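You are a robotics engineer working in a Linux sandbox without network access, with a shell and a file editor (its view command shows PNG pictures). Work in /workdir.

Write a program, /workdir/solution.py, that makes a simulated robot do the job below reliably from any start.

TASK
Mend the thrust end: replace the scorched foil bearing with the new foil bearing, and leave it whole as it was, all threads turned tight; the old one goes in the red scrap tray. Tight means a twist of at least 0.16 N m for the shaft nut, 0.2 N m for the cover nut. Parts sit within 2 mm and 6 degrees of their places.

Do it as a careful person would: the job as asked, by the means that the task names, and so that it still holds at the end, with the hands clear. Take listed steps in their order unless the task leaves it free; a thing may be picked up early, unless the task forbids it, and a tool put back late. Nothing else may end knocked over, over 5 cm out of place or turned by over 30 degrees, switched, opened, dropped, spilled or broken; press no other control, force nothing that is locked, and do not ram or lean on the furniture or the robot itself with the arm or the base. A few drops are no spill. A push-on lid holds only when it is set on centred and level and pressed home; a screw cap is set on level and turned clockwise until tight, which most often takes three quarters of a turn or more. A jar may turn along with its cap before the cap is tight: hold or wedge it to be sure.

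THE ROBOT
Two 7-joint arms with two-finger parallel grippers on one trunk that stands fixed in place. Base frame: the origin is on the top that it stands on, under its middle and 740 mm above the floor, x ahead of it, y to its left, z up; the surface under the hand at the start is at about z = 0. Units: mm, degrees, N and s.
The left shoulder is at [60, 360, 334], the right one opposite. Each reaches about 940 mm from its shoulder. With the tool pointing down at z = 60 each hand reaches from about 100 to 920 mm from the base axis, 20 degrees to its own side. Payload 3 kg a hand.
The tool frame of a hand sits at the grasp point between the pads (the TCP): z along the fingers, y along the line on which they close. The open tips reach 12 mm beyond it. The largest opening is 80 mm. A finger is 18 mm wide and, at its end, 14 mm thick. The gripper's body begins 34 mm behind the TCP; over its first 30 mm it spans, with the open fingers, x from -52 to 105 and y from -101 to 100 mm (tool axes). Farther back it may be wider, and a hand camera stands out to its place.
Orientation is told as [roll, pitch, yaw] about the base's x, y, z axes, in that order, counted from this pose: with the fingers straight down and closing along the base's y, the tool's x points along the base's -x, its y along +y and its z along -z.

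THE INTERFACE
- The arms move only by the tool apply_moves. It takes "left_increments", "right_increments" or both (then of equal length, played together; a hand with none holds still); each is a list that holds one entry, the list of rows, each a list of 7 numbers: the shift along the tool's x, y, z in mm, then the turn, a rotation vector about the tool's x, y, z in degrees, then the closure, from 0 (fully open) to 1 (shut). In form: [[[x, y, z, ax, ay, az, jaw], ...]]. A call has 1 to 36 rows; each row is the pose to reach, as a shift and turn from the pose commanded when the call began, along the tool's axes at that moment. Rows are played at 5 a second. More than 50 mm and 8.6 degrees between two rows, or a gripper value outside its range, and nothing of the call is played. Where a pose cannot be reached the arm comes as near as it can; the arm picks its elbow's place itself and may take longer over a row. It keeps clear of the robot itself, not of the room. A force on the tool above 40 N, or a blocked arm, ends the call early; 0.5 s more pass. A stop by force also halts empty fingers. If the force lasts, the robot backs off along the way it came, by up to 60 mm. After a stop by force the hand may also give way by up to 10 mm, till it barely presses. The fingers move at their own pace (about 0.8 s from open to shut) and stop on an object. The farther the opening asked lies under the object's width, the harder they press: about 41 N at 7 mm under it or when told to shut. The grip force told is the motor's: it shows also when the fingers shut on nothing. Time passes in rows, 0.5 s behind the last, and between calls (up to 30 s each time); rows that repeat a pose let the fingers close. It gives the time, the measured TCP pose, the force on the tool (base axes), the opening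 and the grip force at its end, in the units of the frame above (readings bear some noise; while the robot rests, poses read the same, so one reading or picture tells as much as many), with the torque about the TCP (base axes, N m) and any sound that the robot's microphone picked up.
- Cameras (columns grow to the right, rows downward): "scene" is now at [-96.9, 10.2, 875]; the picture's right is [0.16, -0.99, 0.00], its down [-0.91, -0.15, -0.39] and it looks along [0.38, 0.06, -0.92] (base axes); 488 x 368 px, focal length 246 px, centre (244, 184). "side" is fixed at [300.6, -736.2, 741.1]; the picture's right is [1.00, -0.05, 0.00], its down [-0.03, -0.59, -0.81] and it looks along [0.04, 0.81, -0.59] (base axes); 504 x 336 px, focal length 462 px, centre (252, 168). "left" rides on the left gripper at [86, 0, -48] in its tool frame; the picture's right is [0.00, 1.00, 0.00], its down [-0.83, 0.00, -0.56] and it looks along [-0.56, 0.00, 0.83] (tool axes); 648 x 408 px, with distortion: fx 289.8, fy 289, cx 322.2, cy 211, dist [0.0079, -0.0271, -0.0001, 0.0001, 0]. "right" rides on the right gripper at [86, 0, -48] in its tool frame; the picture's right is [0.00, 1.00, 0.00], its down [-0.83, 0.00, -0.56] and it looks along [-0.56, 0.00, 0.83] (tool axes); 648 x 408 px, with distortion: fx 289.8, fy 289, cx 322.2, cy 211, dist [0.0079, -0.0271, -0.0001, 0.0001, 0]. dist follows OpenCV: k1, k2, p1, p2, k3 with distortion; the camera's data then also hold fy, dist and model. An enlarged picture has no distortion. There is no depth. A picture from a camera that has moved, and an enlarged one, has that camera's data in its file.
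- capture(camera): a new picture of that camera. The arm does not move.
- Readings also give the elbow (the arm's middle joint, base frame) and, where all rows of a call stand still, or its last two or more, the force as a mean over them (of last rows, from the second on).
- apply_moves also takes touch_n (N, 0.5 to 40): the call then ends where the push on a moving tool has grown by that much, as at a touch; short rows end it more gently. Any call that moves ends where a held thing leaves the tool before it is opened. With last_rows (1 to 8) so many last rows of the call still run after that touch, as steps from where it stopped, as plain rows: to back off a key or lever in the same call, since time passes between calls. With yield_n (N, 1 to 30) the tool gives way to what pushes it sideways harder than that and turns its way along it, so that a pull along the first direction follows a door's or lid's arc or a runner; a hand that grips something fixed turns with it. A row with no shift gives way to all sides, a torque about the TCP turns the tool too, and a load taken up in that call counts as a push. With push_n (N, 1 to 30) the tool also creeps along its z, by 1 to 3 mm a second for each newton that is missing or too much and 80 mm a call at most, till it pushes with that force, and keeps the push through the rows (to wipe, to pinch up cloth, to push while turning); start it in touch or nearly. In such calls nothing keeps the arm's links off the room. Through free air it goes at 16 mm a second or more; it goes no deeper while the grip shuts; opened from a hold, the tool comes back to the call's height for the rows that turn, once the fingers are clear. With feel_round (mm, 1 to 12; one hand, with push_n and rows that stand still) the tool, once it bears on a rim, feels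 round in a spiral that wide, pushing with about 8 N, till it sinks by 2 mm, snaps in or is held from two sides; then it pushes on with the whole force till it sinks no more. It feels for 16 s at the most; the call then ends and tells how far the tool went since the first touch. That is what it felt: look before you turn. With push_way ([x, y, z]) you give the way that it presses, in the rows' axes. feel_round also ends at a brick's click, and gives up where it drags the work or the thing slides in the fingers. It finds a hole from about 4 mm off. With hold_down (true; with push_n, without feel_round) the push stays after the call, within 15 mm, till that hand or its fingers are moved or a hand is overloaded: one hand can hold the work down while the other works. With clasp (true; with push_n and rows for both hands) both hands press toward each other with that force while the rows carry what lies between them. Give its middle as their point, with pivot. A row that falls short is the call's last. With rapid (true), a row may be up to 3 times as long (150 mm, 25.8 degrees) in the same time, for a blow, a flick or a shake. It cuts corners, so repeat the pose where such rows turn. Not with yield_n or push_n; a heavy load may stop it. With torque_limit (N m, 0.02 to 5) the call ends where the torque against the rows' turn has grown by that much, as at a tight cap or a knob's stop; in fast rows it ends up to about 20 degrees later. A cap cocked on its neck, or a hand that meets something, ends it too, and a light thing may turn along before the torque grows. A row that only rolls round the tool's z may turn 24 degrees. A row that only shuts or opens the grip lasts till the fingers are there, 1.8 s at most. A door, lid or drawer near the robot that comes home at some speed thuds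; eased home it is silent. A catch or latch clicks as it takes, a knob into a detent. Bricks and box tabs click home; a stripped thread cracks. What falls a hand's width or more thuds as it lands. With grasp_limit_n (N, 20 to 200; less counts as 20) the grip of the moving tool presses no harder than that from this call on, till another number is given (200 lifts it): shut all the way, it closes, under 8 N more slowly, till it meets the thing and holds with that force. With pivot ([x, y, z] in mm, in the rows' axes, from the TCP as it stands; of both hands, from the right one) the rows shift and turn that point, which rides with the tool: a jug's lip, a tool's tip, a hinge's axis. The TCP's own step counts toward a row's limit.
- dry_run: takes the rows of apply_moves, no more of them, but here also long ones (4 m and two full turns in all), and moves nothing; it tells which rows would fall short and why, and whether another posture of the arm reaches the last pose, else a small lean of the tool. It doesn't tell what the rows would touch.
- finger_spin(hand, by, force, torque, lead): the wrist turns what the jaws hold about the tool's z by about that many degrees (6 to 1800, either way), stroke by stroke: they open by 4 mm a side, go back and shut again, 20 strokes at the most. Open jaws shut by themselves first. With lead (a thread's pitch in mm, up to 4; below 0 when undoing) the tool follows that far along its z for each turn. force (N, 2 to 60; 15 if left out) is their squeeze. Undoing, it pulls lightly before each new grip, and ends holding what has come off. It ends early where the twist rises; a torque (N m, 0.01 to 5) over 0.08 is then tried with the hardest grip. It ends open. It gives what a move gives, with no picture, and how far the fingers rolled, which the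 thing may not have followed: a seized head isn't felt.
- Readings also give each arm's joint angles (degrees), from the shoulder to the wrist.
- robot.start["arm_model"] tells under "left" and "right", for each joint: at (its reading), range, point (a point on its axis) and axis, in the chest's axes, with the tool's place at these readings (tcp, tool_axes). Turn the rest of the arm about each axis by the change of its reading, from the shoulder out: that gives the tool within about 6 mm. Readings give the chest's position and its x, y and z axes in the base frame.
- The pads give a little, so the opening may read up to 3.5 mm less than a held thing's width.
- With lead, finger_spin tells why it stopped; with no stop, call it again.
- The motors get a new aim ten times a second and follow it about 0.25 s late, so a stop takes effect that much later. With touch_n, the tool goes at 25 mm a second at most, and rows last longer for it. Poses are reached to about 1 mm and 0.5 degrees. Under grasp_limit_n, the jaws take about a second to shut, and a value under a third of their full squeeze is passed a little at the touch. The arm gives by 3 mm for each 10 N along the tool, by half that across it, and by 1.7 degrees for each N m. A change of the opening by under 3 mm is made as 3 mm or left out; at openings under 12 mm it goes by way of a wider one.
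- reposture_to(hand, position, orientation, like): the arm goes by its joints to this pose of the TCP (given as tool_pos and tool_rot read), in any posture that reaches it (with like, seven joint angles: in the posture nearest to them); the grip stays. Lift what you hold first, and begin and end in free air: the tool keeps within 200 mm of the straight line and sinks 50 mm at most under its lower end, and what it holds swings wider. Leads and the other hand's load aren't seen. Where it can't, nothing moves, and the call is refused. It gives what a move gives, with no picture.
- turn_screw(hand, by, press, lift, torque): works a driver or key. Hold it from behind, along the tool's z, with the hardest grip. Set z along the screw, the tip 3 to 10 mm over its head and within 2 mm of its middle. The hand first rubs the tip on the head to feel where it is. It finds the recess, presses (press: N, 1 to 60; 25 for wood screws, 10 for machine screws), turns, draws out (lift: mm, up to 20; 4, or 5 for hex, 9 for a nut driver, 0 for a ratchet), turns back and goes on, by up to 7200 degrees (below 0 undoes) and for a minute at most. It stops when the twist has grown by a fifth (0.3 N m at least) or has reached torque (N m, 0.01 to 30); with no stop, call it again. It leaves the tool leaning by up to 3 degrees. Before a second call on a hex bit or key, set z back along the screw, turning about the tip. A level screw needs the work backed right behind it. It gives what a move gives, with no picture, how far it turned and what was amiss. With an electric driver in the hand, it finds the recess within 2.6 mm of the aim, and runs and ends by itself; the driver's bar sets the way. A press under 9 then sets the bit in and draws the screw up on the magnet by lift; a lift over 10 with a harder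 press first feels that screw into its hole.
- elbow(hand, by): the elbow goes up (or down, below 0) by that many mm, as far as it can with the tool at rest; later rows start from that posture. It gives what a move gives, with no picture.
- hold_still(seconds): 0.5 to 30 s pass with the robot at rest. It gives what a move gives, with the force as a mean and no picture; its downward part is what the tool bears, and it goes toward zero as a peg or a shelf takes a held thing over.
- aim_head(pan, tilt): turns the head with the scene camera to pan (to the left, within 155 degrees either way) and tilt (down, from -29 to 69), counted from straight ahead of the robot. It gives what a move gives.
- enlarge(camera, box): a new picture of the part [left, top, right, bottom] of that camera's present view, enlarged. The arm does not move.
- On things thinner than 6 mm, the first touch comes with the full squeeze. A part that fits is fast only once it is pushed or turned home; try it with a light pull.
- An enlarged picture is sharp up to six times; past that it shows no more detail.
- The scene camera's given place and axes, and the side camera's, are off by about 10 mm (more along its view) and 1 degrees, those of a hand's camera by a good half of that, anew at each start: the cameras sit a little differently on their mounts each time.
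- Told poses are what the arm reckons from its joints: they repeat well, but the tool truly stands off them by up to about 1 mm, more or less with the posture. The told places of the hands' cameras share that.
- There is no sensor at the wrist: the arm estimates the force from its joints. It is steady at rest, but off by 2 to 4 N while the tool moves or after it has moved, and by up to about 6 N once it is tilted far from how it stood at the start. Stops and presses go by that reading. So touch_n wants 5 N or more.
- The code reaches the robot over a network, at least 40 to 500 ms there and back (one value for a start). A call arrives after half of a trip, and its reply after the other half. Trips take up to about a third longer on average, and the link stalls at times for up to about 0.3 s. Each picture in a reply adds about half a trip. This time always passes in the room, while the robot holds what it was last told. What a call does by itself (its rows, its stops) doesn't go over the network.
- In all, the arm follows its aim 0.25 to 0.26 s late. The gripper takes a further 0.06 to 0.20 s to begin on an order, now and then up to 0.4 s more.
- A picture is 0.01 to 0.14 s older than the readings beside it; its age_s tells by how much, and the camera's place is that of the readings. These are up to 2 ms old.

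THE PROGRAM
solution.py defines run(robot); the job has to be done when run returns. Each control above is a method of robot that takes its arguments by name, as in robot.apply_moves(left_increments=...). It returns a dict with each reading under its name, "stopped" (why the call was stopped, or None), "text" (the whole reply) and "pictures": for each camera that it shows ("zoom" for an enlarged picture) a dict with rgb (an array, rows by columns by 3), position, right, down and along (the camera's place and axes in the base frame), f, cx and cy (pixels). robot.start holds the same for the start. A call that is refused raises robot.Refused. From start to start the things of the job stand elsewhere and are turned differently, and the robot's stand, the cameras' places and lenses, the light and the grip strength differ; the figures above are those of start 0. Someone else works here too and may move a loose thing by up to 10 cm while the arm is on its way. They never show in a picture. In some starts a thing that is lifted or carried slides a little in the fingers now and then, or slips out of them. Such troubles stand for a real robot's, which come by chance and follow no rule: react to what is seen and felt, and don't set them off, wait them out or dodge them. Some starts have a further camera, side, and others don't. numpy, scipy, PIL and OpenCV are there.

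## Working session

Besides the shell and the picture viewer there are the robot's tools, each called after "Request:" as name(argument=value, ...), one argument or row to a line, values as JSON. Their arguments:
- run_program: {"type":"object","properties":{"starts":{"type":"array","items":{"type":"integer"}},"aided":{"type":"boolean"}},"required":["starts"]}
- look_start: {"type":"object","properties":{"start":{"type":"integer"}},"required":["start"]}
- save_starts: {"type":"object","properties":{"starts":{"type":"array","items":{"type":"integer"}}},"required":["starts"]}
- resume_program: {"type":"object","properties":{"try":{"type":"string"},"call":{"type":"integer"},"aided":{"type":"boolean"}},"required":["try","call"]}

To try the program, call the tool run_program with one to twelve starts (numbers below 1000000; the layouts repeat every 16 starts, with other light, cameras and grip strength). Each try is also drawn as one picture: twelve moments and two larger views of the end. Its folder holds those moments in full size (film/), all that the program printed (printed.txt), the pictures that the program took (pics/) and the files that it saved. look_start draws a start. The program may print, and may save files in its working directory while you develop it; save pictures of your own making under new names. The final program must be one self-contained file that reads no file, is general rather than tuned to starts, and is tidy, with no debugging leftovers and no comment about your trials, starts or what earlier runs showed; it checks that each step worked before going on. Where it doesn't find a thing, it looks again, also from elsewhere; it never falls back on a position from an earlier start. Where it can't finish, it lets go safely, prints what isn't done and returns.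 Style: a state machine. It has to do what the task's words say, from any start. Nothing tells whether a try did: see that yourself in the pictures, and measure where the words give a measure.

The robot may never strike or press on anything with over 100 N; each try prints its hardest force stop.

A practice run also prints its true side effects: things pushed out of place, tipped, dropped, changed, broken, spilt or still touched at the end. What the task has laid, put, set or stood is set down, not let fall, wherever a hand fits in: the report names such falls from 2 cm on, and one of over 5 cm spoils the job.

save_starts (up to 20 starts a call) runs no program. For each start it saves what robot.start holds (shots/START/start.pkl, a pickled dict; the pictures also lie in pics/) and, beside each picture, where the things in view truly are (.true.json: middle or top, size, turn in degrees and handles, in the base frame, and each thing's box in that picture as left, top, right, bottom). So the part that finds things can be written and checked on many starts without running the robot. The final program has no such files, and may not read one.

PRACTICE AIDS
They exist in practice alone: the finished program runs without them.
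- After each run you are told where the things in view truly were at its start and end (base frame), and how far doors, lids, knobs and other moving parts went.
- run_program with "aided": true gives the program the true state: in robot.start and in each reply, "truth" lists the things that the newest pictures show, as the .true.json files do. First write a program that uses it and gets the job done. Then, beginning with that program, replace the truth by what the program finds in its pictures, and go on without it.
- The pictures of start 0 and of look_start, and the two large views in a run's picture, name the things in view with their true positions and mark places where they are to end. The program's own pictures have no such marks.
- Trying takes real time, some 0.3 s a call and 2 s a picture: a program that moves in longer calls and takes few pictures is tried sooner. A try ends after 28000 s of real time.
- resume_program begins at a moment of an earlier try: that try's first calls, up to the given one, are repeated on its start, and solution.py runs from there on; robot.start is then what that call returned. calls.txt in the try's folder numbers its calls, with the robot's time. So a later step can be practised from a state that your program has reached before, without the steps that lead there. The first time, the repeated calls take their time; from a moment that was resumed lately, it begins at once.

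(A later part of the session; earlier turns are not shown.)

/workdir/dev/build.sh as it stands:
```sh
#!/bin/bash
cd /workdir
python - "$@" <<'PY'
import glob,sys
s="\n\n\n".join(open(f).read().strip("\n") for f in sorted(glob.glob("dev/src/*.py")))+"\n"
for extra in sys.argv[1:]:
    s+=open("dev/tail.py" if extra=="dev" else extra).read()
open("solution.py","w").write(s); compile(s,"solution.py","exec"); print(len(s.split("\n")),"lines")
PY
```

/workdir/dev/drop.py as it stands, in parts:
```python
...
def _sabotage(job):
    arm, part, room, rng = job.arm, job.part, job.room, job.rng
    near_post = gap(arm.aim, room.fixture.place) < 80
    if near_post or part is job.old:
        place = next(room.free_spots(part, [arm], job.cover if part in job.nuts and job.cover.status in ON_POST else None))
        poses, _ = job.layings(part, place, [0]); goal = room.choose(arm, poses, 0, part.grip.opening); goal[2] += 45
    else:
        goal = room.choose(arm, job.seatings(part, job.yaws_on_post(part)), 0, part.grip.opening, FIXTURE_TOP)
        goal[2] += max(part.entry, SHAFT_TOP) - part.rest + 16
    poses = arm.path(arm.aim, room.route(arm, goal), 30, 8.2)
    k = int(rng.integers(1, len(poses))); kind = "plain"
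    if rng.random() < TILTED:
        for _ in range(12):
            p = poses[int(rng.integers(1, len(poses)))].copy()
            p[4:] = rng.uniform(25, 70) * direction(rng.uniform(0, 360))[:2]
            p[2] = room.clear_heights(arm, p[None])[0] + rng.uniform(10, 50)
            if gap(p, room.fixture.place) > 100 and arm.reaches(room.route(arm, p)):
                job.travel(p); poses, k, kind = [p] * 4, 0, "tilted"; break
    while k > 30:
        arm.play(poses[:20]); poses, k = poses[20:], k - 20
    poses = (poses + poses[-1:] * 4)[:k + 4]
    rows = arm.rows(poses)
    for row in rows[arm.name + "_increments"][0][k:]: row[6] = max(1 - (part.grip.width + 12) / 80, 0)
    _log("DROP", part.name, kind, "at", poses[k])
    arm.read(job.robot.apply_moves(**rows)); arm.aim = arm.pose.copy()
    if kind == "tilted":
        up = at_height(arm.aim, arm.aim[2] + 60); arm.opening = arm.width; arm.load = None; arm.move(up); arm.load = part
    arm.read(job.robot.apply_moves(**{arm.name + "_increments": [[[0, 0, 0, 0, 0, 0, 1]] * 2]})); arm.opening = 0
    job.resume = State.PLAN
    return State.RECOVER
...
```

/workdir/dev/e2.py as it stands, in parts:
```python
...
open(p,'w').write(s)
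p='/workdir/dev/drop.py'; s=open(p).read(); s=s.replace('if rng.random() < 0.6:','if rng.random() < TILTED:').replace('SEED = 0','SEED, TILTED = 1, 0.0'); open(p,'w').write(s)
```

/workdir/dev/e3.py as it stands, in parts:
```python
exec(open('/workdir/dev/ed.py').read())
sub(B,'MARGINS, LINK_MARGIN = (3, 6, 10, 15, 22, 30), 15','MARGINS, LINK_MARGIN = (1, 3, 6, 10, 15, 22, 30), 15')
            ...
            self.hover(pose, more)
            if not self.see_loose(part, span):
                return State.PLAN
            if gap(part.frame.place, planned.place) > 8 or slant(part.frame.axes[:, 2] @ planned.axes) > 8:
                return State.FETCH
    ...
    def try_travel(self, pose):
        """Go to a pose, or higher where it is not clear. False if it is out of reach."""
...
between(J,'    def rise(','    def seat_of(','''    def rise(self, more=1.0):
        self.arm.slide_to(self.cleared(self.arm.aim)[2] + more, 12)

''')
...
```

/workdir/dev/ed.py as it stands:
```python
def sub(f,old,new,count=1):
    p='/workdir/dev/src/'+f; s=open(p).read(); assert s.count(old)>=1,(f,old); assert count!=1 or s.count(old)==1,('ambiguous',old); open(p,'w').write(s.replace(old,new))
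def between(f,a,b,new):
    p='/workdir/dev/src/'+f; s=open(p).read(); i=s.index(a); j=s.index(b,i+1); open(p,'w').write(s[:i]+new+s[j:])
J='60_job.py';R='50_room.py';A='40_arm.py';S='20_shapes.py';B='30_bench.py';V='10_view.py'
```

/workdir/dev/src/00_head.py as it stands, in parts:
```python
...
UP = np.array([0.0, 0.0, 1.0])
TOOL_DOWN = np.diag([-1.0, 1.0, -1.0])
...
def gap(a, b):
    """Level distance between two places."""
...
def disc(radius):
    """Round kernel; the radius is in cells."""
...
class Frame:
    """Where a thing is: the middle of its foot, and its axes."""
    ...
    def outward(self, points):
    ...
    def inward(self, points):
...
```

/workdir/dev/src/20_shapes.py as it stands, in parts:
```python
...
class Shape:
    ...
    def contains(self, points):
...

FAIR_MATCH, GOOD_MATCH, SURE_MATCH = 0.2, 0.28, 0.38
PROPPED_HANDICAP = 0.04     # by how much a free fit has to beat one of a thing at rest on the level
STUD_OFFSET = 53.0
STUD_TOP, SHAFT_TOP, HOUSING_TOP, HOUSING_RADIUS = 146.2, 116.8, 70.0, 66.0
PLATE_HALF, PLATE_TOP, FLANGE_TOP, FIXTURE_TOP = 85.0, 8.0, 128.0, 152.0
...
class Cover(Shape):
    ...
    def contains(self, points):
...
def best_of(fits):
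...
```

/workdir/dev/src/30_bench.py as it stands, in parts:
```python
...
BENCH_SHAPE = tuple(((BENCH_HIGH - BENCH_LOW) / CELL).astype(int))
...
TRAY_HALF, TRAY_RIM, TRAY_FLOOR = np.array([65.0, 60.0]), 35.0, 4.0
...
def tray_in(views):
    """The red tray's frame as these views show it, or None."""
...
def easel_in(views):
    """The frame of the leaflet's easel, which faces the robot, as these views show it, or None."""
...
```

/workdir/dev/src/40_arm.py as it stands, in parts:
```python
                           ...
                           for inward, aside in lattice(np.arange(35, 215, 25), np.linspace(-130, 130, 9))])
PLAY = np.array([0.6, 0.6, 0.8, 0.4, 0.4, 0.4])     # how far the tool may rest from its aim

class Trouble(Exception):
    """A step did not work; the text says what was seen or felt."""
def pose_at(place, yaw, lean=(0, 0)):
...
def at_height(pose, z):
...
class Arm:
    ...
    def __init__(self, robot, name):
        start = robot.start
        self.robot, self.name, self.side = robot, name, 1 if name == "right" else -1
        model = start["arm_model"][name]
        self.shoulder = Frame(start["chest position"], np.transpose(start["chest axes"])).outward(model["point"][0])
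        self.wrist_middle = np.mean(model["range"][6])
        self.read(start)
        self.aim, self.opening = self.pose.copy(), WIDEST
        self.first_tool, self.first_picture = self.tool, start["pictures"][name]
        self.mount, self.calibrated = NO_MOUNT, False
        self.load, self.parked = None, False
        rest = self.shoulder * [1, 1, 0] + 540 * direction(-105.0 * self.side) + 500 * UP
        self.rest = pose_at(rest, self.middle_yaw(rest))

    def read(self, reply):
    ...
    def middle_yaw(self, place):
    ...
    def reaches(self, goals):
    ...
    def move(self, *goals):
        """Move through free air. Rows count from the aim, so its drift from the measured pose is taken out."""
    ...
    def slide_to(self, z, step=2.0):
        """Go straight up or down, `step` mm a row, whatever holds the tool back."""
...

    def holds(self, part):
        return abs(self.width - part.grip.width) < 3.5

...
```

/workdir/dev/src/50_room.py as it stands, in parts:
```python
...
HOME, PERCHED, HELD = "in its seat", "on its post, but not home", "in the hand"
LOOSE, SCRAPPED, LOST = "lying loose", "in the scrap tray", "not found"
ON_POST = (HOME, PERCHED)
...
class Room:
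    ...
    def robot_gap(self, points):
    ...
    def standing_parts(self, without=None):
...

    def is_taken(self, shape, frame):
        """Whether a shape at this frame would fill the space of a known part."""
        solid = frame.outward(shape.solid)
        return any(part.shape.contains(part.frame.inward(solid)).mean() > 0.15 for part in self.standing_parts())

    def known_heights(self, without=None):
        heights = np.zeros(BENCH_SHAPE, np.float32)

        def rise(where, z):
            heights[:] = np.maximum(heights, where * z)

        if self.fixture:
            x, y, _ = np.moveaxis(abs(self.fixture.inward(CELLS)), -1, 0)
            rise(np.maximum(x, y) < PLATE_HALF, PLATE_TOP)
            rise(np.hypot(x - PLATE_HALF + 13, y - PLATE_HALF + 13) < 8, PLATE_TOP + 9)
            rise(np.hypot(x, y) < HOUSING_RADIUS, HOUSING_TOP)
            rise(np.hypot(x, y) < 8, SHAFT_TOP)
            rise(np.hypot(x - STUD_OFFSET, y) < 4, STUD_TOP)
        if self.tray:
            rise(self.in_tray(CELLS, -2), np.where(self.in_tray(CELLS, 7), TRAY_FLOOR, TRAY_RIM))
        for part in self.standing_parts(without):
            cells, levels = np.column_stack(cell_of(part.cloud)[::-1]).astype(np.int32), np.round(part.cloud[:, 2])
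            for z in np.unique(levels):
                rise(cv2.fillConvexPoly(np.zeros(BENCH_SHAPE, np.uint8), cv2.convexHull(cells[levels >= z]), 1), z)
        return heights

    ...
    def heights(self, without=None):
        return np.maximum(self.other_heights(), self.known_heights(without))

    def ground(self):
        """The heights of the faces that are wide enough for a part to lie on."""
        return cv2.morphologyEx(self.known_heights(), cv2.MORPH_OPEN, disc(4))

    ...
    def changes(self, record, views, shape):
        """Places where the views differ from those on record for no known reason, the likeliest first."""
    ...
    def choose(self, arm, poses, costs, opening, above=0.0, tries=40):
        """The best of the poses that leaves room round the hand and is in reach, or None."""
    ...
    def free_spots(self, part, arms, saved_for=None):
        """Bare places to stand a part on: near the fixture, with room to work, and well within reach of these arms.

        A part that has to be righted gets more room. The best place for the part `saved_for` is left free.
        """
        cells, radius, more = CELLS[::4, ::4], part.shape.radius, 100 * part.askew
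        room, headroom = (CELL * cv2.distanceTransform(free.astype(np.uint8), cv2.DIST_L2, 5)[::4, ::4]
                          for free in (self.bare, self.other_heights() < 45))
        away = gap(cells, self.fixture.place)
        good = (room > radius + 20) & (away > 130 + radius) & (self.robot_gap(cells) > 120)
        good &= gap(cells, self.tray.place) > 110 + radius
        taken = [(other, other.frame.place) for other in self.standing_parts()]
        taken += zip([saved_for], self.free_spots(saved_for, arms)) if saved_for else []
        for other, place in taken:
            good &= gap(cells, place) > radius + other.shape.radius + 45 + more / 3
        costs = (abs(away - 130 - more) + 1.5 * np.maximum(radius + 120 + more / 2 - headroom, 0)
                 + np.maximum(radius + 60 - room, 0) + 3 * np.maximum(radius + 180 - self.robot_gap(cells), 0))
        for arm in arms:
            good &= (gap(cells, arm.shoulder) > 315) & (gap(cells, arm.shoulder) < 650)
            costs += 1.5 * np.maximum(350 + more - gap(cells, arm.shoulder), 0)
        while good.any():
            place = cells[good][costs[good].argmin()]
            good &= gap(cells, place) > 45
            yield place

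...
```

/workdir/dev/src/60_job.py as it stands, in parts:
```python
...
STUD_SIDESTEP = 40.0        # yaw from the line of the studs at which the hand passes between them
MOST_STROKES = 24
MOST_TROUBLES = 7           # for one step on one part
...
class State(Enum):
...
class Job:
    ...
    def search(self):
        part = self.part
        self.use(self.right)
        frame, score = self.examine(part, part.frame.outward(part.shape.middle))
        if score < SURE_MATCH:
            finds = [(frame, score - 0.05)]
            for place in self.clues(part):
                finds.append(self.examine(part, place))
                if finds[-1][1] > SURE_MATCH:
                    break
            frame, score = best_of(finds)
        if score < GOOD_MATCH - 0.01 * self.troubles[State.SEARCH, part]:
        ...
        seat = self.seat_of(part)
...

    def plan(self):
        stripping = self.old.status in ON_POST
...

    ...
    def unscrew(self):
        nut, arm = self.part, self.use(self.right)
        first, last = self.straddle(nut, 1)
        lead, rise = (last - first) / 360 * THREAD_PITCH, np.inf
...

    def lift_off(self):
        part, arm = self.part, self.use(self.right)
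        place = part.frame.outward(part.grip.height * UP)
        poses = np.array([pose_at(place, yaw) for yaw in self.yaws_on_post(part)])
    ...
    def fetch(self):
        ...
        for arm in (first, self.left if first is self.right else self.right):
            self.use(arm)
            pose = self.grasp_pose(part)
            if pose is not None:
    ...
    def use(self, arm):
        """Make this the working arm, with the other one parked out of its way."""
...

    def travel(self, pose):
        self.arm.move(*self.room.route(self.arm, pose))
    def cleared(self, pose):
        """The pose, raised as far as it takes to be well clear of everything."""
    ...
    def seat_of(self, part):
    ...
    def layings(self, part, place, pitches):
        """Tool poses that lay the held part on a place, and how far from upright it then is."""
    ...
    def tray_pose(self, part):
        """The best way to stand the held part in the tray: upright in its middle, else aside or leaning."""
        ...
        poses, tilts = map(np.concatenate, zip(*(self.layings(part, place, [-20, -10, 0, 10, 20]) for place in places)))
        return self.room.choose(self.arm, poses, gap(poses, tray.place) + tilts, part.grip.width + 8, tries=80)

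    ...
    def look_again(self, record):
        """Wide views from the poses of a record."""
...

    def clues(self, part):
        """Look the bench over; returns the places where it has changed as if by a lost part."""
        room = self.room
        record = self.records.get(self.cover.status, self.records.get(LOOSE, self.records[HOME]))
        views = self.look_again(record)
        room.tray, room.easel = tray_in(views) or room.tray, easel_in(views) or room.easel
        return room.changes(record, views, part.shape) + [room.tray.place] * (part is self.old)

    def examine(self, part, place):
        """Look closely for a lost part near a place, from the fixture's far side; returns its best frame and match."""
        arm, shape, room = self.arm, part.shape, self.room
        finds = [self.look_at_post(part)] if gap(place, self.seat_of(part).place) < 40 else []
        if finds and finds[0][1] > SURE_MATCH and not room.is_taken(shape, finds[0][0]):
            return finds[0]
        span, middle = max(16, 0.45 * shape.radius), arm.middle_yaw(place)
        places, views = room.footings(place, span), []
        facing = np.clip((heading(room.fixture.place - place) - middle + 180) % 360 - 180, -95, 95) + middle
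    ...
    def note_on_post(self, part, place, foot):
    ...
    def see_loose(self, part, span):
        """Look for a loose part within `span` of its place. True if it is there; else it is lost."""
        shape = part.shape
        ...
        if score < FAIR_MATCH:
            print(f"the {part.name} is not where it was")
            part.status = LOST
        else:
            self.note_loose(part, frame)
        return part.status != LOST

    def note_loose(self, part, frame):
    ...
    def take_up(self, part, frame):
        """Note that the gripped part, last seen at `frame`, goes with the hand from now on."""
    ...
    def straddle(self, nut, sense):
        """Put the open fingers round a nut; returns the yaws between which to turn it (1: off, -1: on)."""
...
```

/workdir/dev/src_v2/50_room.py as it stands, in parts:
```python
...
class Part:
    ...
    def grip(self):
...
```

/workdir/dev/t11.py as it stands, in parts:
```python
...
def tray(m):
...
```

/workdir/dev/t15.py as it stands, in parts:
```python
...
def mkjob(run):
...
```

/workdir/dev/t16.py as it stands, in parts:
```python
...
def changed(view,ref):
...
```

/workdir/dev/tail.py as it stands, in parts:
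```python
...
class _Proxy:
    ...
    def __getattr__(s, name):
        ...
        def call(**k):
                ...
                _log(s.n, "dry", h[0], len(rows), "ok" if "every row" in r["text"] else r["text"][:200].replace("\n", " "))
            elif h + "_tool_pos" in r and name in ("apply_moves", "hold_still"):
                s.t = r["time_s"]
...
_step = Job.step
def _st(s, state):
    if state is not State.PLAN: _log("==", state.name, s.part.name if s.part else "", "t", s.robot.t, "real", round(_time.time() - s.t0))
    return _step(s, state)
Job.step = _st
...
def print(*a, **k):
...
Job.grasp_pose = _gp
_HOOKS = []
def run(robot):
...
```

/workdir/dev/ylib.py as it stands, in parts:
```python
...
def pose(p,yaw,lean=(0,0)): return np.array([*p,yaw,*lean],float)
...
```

View /workdir/pics/a.png

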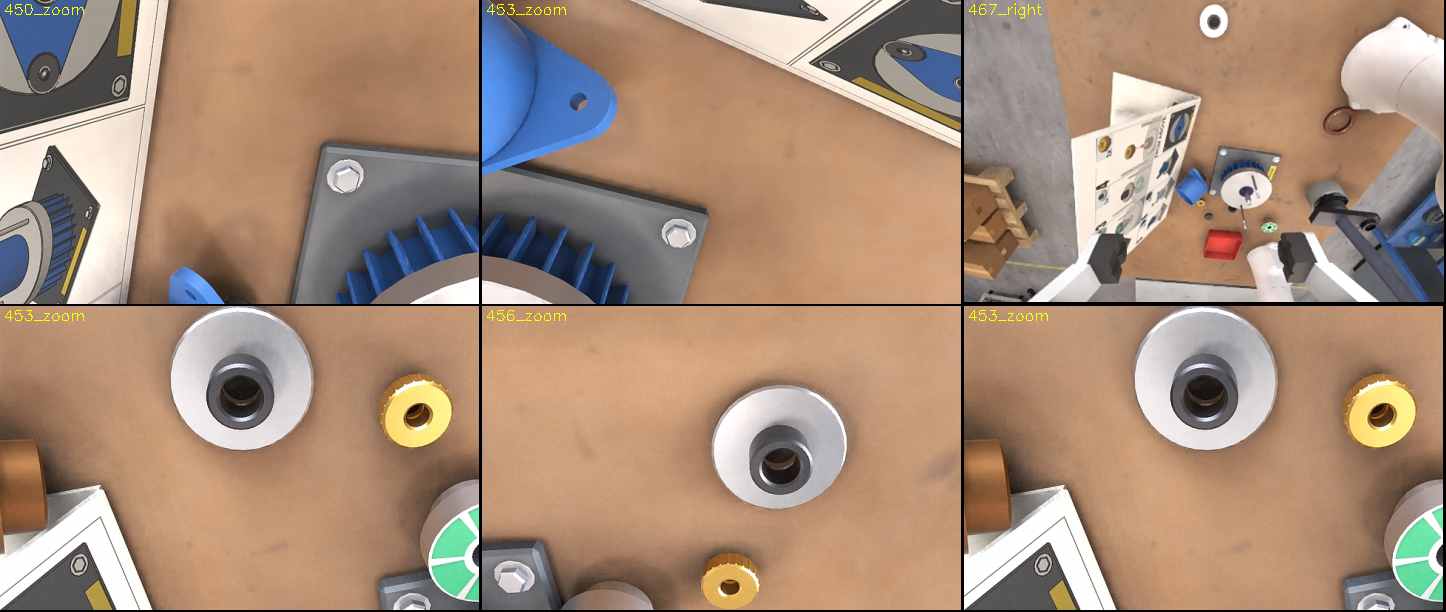

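```bash
cd /workdir; cp -r dev/src dev/src_v4; python - <<'E'
exec(open('dev/ed.py').read())
sub(S,'FAIR_MATCH, GOOD_MATCH, SURE_MATCH = 0.2, 0.28, 0.38','FAIR_MATCH, GOOD_MATCH, SURE_MATCH = 0.2, 0.3, 0.38')
# ---- room
between(R,'    def is_taken(','        heights = np.zeros(BENCH_SHAPE, np.float32)','''    def is_taken(self, shape, frame):
        """Whether a shape at this frame would fill the space of the housing or of a known part."""
        solid = frame.outward(shape.solid)
        radii = gap(solid, self.fixture.place)
        inside = [(radii > BORE_RADIUS) & (radii < HOUSING_RADIUS - 3) & (solid[:, 2] < HOUSING_TOP - 3)]
        inside += [part.shape.contains(part.frame.inward(solid)) for part in self.standing_parts()]
        return np.any(inside, 0).mean() > 0.15

    def known_heights(self, parts):
        """The heights of the fixture, the tray and these parts."""
''')
sub(R,'        for part in self.standing_parts(without):\n            cells','        for part in parts:\n            cells')
sub(R,'self.known_heights(without))','self.known_heights(self.standing_parts(without)))')
sub(R,'''        return cv2.morphologyEx(self.known_heights(), cv2.MORPH_OPEN, disc(4))''','''        heights = self.known_heights([part for part in self.parts if part.status in ON_POST])
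        return cv2.morphologyEx(heights, cv2.MORPH_OPEN, disc(4))''')
sub(S,'STUD_TOP, SHAFT_TOP, HOUSING_TOP, HOUSING_RADIUS = 146.2, 116.8, 70.0, 66.0','STUD_TOP, SHAFT_TOP, HOUSING_TOP, HOUSING_RADIUS, BORE_RADIUS = 146.2, 116.8, 70.0, 66.0, 22.0')
between(R,'        away = gap(cells, self.fixture.place)','        while good.any():','''        away = gap(cells, self.fixture.place)
        good = (room > radius + 20) & (away > 130 + radius) & (self.robot_gap(cells) > 120)
        good &= gap(cells, self.tray.place) > 110 + radius
        costs = (abs(away - 130 - more) + 1.5 * np.maximum(radius + 120 + more / 2 - headroom, 0)
                 + np.maximum(radius + 60 - room, 0) + 3 * np.maximum(radius + 180 - self.robot_gap(cells), 0))
        taken = [(other, other.frame.place) for other in self.standing_parts()]
        taken += zip([saved_for], self.free_spots(saved_for, arms)) if saved_for else []
        for other, place in taken:
            space = gap(cells, place) - radius - other.shape.radius
            good &= space > 25
            costs += 12 * np.maximum(45 + more / 3 - space, 0)
        for reach in (gap(cells, arm.shoulder) for arm in arms):
            good &= (reach > 285) & (reach < 700)
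            costs += 1.5 * np.maximum(350 + more - reach, 0) + 6 * np.maximum(abs(reach - 480) - 165, 0)
''')
# ---- arm
sub(A,'''    def holds(self, part):''','''    def unwind(self):
        """Bring the joints back to a plain elbow-up posture; the hand has to be at its `neutral` pose."""
        self.read(self.robot.reposture_to(hand=self.name, position=self.neutral[:3].tolist(), orientation=[0, 0, 0],
                                          like=PLAIN_POSTURE))
        self.aim = self.neutral.copy()

    def holds(self, part):''')
sub(A,'''        self.rest = pose_at(rest, self.middle_yaw(rest))
''','''        self.rest, self.neutral = pose_at(rest, self.middle_yaw(rest)), pose_at(at_height(self.shoulder, 420) + [450, 0, 0], 0)
''')
sub(A,'''PLAY = np''','''PLAIN_POSTURE = [0, -20, 0, 125, 0, 75, 0]
PLAY = np''')
# ---- job
between(J,'        frame, score = self.examine(part, part.frame.outward(part.shape.middle))','    def plan(self):','''        finds = []
        for place in self.clues(part):
            finds.append(self.examine(part, place))
            if finds[-1][1] > SURE_MATCH:
                break
        frame, score = best_of(finds)
        if score < GOOD_MATCH:
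            raise Trouble("it is nowhere to be seen")
        seat = self.seat_of(part)
        crosswise = not part.shape.is_round and abs(frame.axes[:, 0] @ seat.axes[:, 1]) > 0.1
        if gap(frame.place, seat.place) < 6 and frame.tilt < (15 if part.twist else 4) and not crosswise:
            self.note_on_post(part, frame.place if gap(frame.place, seat.place) > 2 else seat.place, frame.place[2])
        else:
            self.note_loose(part, frame)
        return State.PLAN

''')
between(J,'    def clues(self, part):','    def examine(','''    def clues(self, part):
        """Places to look for a lost part: where it was last, its post, and where the bench has changed."""
        room, last, post = self.room, part.frame.outward(part.shape.middle), self.seat_of(part).place
        yield last
        if gap(last, post) >= BY_POST:
            yield post
        record = self.records.get(self.cover.status, self.records.get(LOOSE, self.records[HOME]))
        views = self.look_again(record)
        room.tray, room.easel = tray_in(views) or room.tray, easel_in(views) or room.easel
        yield from room.changes(record, views, part.shape) + [room.tray.place] * (part is self.old)

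''')
sub(J,'if gap(place, self.seat_of(part).place) < 40 else []','if gap(place, self.seat_of(part).place) < BY_POST else []')
sub(J,'''        span, middle = max(16, 0.45 * shape.radius), arm.middle_yaw(place)
''','''        span, middle = max(16, 0.45 * shape.radius) + 12 * (self.troubles[State.SEARCH, part] % 3), arm.middle_yaw(place)
''')
sub(J,'''MOST_STROKES = 24''','''BY_POST = 40.0
MOST_STROKES = 24''')
sub(J,'''            if not self.see_loose(part, span):
                return State.PLAN
''','''            self.see_loose(part, span)
''')
sub(J,'''        """Look for a loose part within `span` of its place. True if it is there; else it is lost."""''','''        """Measure where a loose part lies, within `span` of its place."""''')
sub(J,'''            print(f"the {part.name} is not where it was")
            part.status = LOST
        else:
            self.note_loose(part, frame)
        return part.status != LOST
''','''            raise Trouble("it is not where it was")
        self.note_loose(part, frame)
''')
sub(J,'part.grip.width + 8, tries=80)','part.grip.width + 8, TRAY_FLOOR, 80)')
sub(J,'''        nut, arm = self.part, self.use(self.right)
        first, last = self.straddle(nut, 1)''','''        nut, arm = self.part, self.use_afresh(self.right)
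        first, last = self.straddle(nut, 1)''')
sub(J,'part, arm = self.part, self.use(self.right)\n        place =','part, arm = self.part, self.use_afresh(self.right)\n        place =')
sub(J,'            self.use(arm)\n','            self.use_afresh(arm)\n')
sub(J,'''    def travel(self, pose):''','''    def use_afresh(self, arm):
        """Take an arm into use for a new piece of work, unwinding it first if its elbow has wandered round."""
        if abs(self.use(arm).joints[2]) > 55 and self.try_travel(arm.neutral) and arm.aim[2] < arm.neutral[2] + 5:
            arm.unwind()
        return arm

    def travel(self, pose):''')
sub(J,'''        self.arm.slide_to(self.cleared(self.arm.aim)[2] + more, 12)
''','''        """Go straight up until the hand is clear, first easing the wrist if it is at its end."""
        arm = self.arm
        z = self.cleared(arm.aim)[2] + more
        if not arm.reaches([at_height(arm.aim, z)]):
            arm.move(arm.aim + np.clip(arm.middle_yaw(arm.aim) - arm.aim[3], -20, 20) * np.eye(6)[3])
        arm.slide_to(z, 12)
''')
p='dev/drop.py'; s=open(p).read()
s=s.replace('''        place = next(room.free_spots(part, [arm], job.cover if part in job.nuts and job.cover.status in ON_POST else None))
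        poses, _ = job.layings(part, place, [0]); goal = room.choose(arm, poses, 0, part.grip.opening); goal[2] += 45
''','''        for place in room.free_spots(part, [arm], job.cover if part in job.nuts and job.cover.status in ON_POST else None):
            poses, _ = job.layings(part, place, [0]); goal = room.choose(arm, poses, 0, part.grip.opening, tries=5)
            if goal is not None: break
        goal[2] += 45
''').replace('[:k + 4]','[:k + 3]')
open(p,'w').write(s)
p='dev/tail.py'; s=open(p).read()
s=s.replace('''    return _step(s, state)''','''    if s.robot.t > _CAP and state is State.PLAN:
        print("TIME CAP"); state = State.GIVE_UP
    return _step(s, state)''').replace('_HOOKS = []','_HOOKS = []; _CAP = 2200').replace('name in ("apply_moves", "hold_still")','name in ("apply_moves", "hold_still", "reposture_to")')
open(p,'w').write(s)
E
dev/build.sh && python dev/lint.py; cat dev/t18.py | head -30
```

```text
1694 lines
undefined set()
unused {'_', 'search', 'recover', 'LIFT_OFF', 'plan', 'tighten', 'SEAT', 'INSPECT', 'scrap', 'give_up', 'SURVEY', '__matmul__', 'TIGHTEN', 'SCRAP', 'fetch', 'PLAN', 'SEARCH', 'RECOVER', 'CALIBRATE', 'lift_off', 'STOW', 'GIVE_UP', 'inspect', 'FETCH', 'RETIRE', 'MAP', 'retire', 'unscrew', 'RECORD', 'UNSCREW', 'DONE'}
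attrs unknown ['CELL', 'Refused', 'T', '_replace', 'all', 'any', 'append', 'apply_moves', 'argmax', 'argmin', 'as_matrix', 'as_rotvec', 'astype', 'capture', 'copy', 'default_rng', 'dry_run', 'enlarge', 'get', 'hold_still', 'insert', 'inv', 'is_round', 'items', 'join', 'lower', 'max', 'mean', 'min', 'most_common', 'multivariate_normal', 'norm', 'pop', 'reposture_to', 'reshape', 'split', 'start', 'sum', 'tolist', 'transpose', 'values', 'x']
attrs unused {'retire', 'search', 'scrap', 'give_up', 'unscrew', 'lift_off', 'recover', '__matmul__', 'fetch', 'inspect', 'plan', 'tighten'}
long [598]
exec(open('/workdir/dev/t15.py').read().split("if __name__")[0])
def remap(run):
    j=mkjob(run); m=files(run); c=[k for k in m if m[k].endswith('_right.png')][:5]
    d=glob.glob(f'/workdir/runs/{run}')[0]; mount=pickle.load(open(d+'/room.pkl','rb'))['mount']
    j.room.survey([View(loadpic(m[k][:-4]),mount) for k in c]); return j
if __name__=='__main__':
  rng=np.random.default_rng(0)
  for run in sys.argv[1:]:
    j=remap(run); R=j.room; j.right.aim=pose_at((400,-200,300),60); j.left.aim=pose_at((400,200,300),-60); out=[]
    for p in j.strip_order[:5]:
        pl=next(R.free_spots(p,[j.right],j.cover if p in j.nuts else None)); p.frame=Frame(pl); p.status=LOOSE; out.append(f'{p.name.split()[0]}{pl[:2].astype(int)}')
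    j.runner.askew=True; print(run,*out,'askew',next(R.free_spots(j.runner,[j.right]))[:2]); j.runner.askew=False
    for where in ('easel','housing','plate','tray'):
      res=[]
      for p in (j.nuts[0],j.runner,j.new,j.cover):
        keep=p.frame
        for tilt in p.shape.tilts:
            fs=p.shape.postures(np.zeros(3),[tilt]); f=fs[rng.integers(len(fs))]; pts=f.outward(p.shape.points)
            if where=='easel': n=-R.easel.axes[:,0]; base=R.easel.outward([-EASEL_HALF[0],rng.uniform(-150,150),0]); z=0
            elif where=='housing':
                if p is not j.nuts[0]: continue
                n=direction(rng.uniform(0,360)); base=R.fixture.place+62*n; z=8
            elif where=='plate': n=direction(90.*rng.integers(4)); base=R.fixture.place+85*n+np.cross(n,UP)*rng.uniform(-60,60); z=0
            else: n=R.fixture.place-R.tray.place; k=abs(n@R.tray.axes[:,:2]).argmax(); n=R.tray.axes[:,k]*np.sign(n@R.tray.axes[:,k]); base=R.tray.place+n*TRAY_HALF[k]; z=0
            p.frame=Frame(f.place+base+n*(0.5-(pts@n).min())+z*UP,f.axes); o='--'
            for j.arm in j.arms:
                pose=j.grasp_pose(p)
                if pose is not None:
                    skew=abs(p.frame.axes[:,2]@tool_axes(pose)[:,1]); o=f'{j.arm.name[0]}{np.hypot(*pose[4:]):.0f}'+('s' if skew>.36 else ''); break
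            res.append(f'{p.name.split()[-1][:3]}{tilt}:{o}')
```

```bash
cd /workdir; cat > dev/t19.py <<'E'
exec(open('/workdir/dev/t15.py').read().split("if __name__")[0])
for run in sys.argv[1:]:
    j=mkjob(run); R=j.room; j.right.aim=pose_at((400,-200,300),60); j.left.aim=pose_at((400,200,300),-60); out=[]
    for p in j.strip_order[:5]:
        pl=next(R.free_spots(p,[j.right],j.cover if p in j.nuts else None)); p.frame=Frame(pl); p.status=LOOSE; out.append(f'{p.name[:2]}{pl[0]:.0f},{pl[1]:.0f}')
    p=j.old; arm=j.right; arm.tool=Frame(p.frame.place+30.5*UP,TOOL_DOWN); arm.aim=pose_at(arm.tool.place,0); j.take_up(p,p.frame); arm.aim=pose_at((400,-200,300),60)
    t=j.tray_pose(p); sh=[next(R.free_spots(p,j.arms),None)]; p.askew=True; sh.append(next(R.free_spots(p,j.arms),None))
    print(run[4:],*out,'tray',None if t is None else np.round(t[[0,1,3,4,5]]),'shared',*[None if s is None else s[:2] for s in sh])
E
python dev/t19.py $(ls runs | grep 025_)
python - <<'E'
exec(open('/workdir/dev/t15.py').read().split("if __name__")[0])
j=mkjob('025_start0'); R=j.room; j.right.aim=pose_at((400,-200,300),60); j.left.aim=pose_at((400,200,300),-60)
print(R.easel.place,R.easel.yaw)
L=open('/workdir/runs/025_start0/log.txt').read().split('\n'); i=next(k for k,l in enumerate(L) if l.startswith('LIES scorc')); print(*[l[:140] for l in L[i-5:i+8]],sep='\n')
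E
```

```text
start0 ri380,-110 le400,0 co370,140 sh370,-190 ru410,-330 tray [209. 210. -20.   7.  19.] shared [ 320. -240.] [340. 280.]
start1 ri330,170 le260,160 co350,-180 sh400,150 ru460,70 tray [302. 336. 130.   8.   6.] shared [440. -70.] [460. -60.]
start12 ri320,-160 le380,60 co440,170 sh310,230 ru350,-240 tray [177. 158.   0.   0.  20.] shared [560. 120.] [560. 120.]
start14 ri370,160 le430,-60 co370,-200 sh180,110 ru410,-340 tray [257. 212. -20.   7.  19.] shared [180. -70.] [170. -50.]
start2 ri230,120 le330,-160 co360,140 sh400,10 ru360,-240 tray [251. 289. 160.   3.   9.] shared [ 400. -100.] [ 400. -100.]
start3 ri330,110 le320,180 co410,-300 sh330,-190 ru410,-160 tray [257. 292.  20.  -7.  19.] shared [400. 160.] [420. 230.]
start4 ri200,130 le250,-110 co360,-170 sh420,-280 ru480,-340 tray [322. 201. 100.  -0.  -0.] shared [170. -50.] [160. -80.]
start5 ri320,170 le390,190 co320,-180 sh180,100 ru460,-420 tray [301. 350. -20.   3.   9.] shared [170. -50.] [170. -60.]
start6 ri260,120 le330,130 co450,-500 sh190,130 ru380,200 tray [252. 289. 150.   5.   9.] shared [ 320. -180.] [ 320. -180.]
start7 ri260,120 le330,130 co440,-420 sh320,-160 ru360,210 tray [253. 292.  20.  -7.  19.] shared [ 360. -270.] [ 360. -270.]
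start8 ri260,120 le330,100 co370,-200 sh310,170 ru400,50 tray [251. 291. 160.   3.   9.] shared [420. -70.] [420. 210.]
start9 ri440,30 le430,-110 co370,-220 sh460,-40 ru420,-350 tray [344. 132.  50.  -0.   0.] shared [480. 110.] [480. 140.]
[555.  12.  -0.] -2.908121466062939
444 enlarge {'camera': 'right', 'box': [230, 77, 395, 181]}
      truth scorched foil bearing [481.0, -211.0, 22.0] [-16.0, 60.0] yaw -129.0 tilt 65
      fit OLD_BEARING [ 468.46 -205.32   15.88] yaw 66.6 tilt 65.0 score 0.41 moved [-9.04 17.18 15.88] g38 3.3s span [16, 16, 0, 0, 0, 10]
      fit OLD_BEARING [ 468.4  -205.17   14.89] yaw 66.6 tilt 64.8 score 0.43 moved [-0.06  0.15 -0.98] g1 0.5s span [4, 4, 3, 10, 10, 0]
   EXAM bearing 0.41 true [ 480.93 -210.72   22.22] 65
LIES scorc(481,-211,22)t65
== FETCH scorched bearing t 835.4 real 1194
   GRASP right None (30.5, 49, 62) 1.5s
445 t=848.6 r n=36  p [-80.2, -881.9, 498.9] [0.0, -0.1, -60.2] F [1.7, 1.1, -0.3] Tz 0.09 w 79.9 g 0.0  q [-20, -19, -74, 98, -18, 88, -31]
      err [-0.58 -0.32 -1.1  -0.2  -0.09 -0.05] aim [-0.15 -0.08 -0.5  -0.05 -0.02 -0.01]
   GRASP left None (30.5, 49, 62) 1.5s
!! fetch (scorched bearing): neither hand can get at it
== RECOVER scorched bearing t 848.6 real 1209
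```

```bash
cd /workdir; python - <<'E'
exec(open('dev/ed.py').read())
sub(J,'''        return self.room.choose(self.arm, poses, gap(poses, tray.place) + tilts, part.grip.width + 8, TRAY_FLOOR, 80)''','''        costs = gap(poses, tray.place) + 2 * tilts
        return self.room.choose(self.arm, poses, costs, part.grip.width + 8, TRAY_FLOOR, 80)''')
sub(A,'''        self.rest, self.neutral = pose_at(rest, self.middle_yaw(rest)), pose_at(at_height(self.shoulder, 420) + [450, 0, 0], 0)
''','''        self.rest = pose_at(rest, self.middle_yaw(rest))
        self.neutral = pose_at(at_height(self.shoulder, 420) + [450, 0, 0], 0)
''')
E
dev/build.sh dev
```

```text
1791 lines
```

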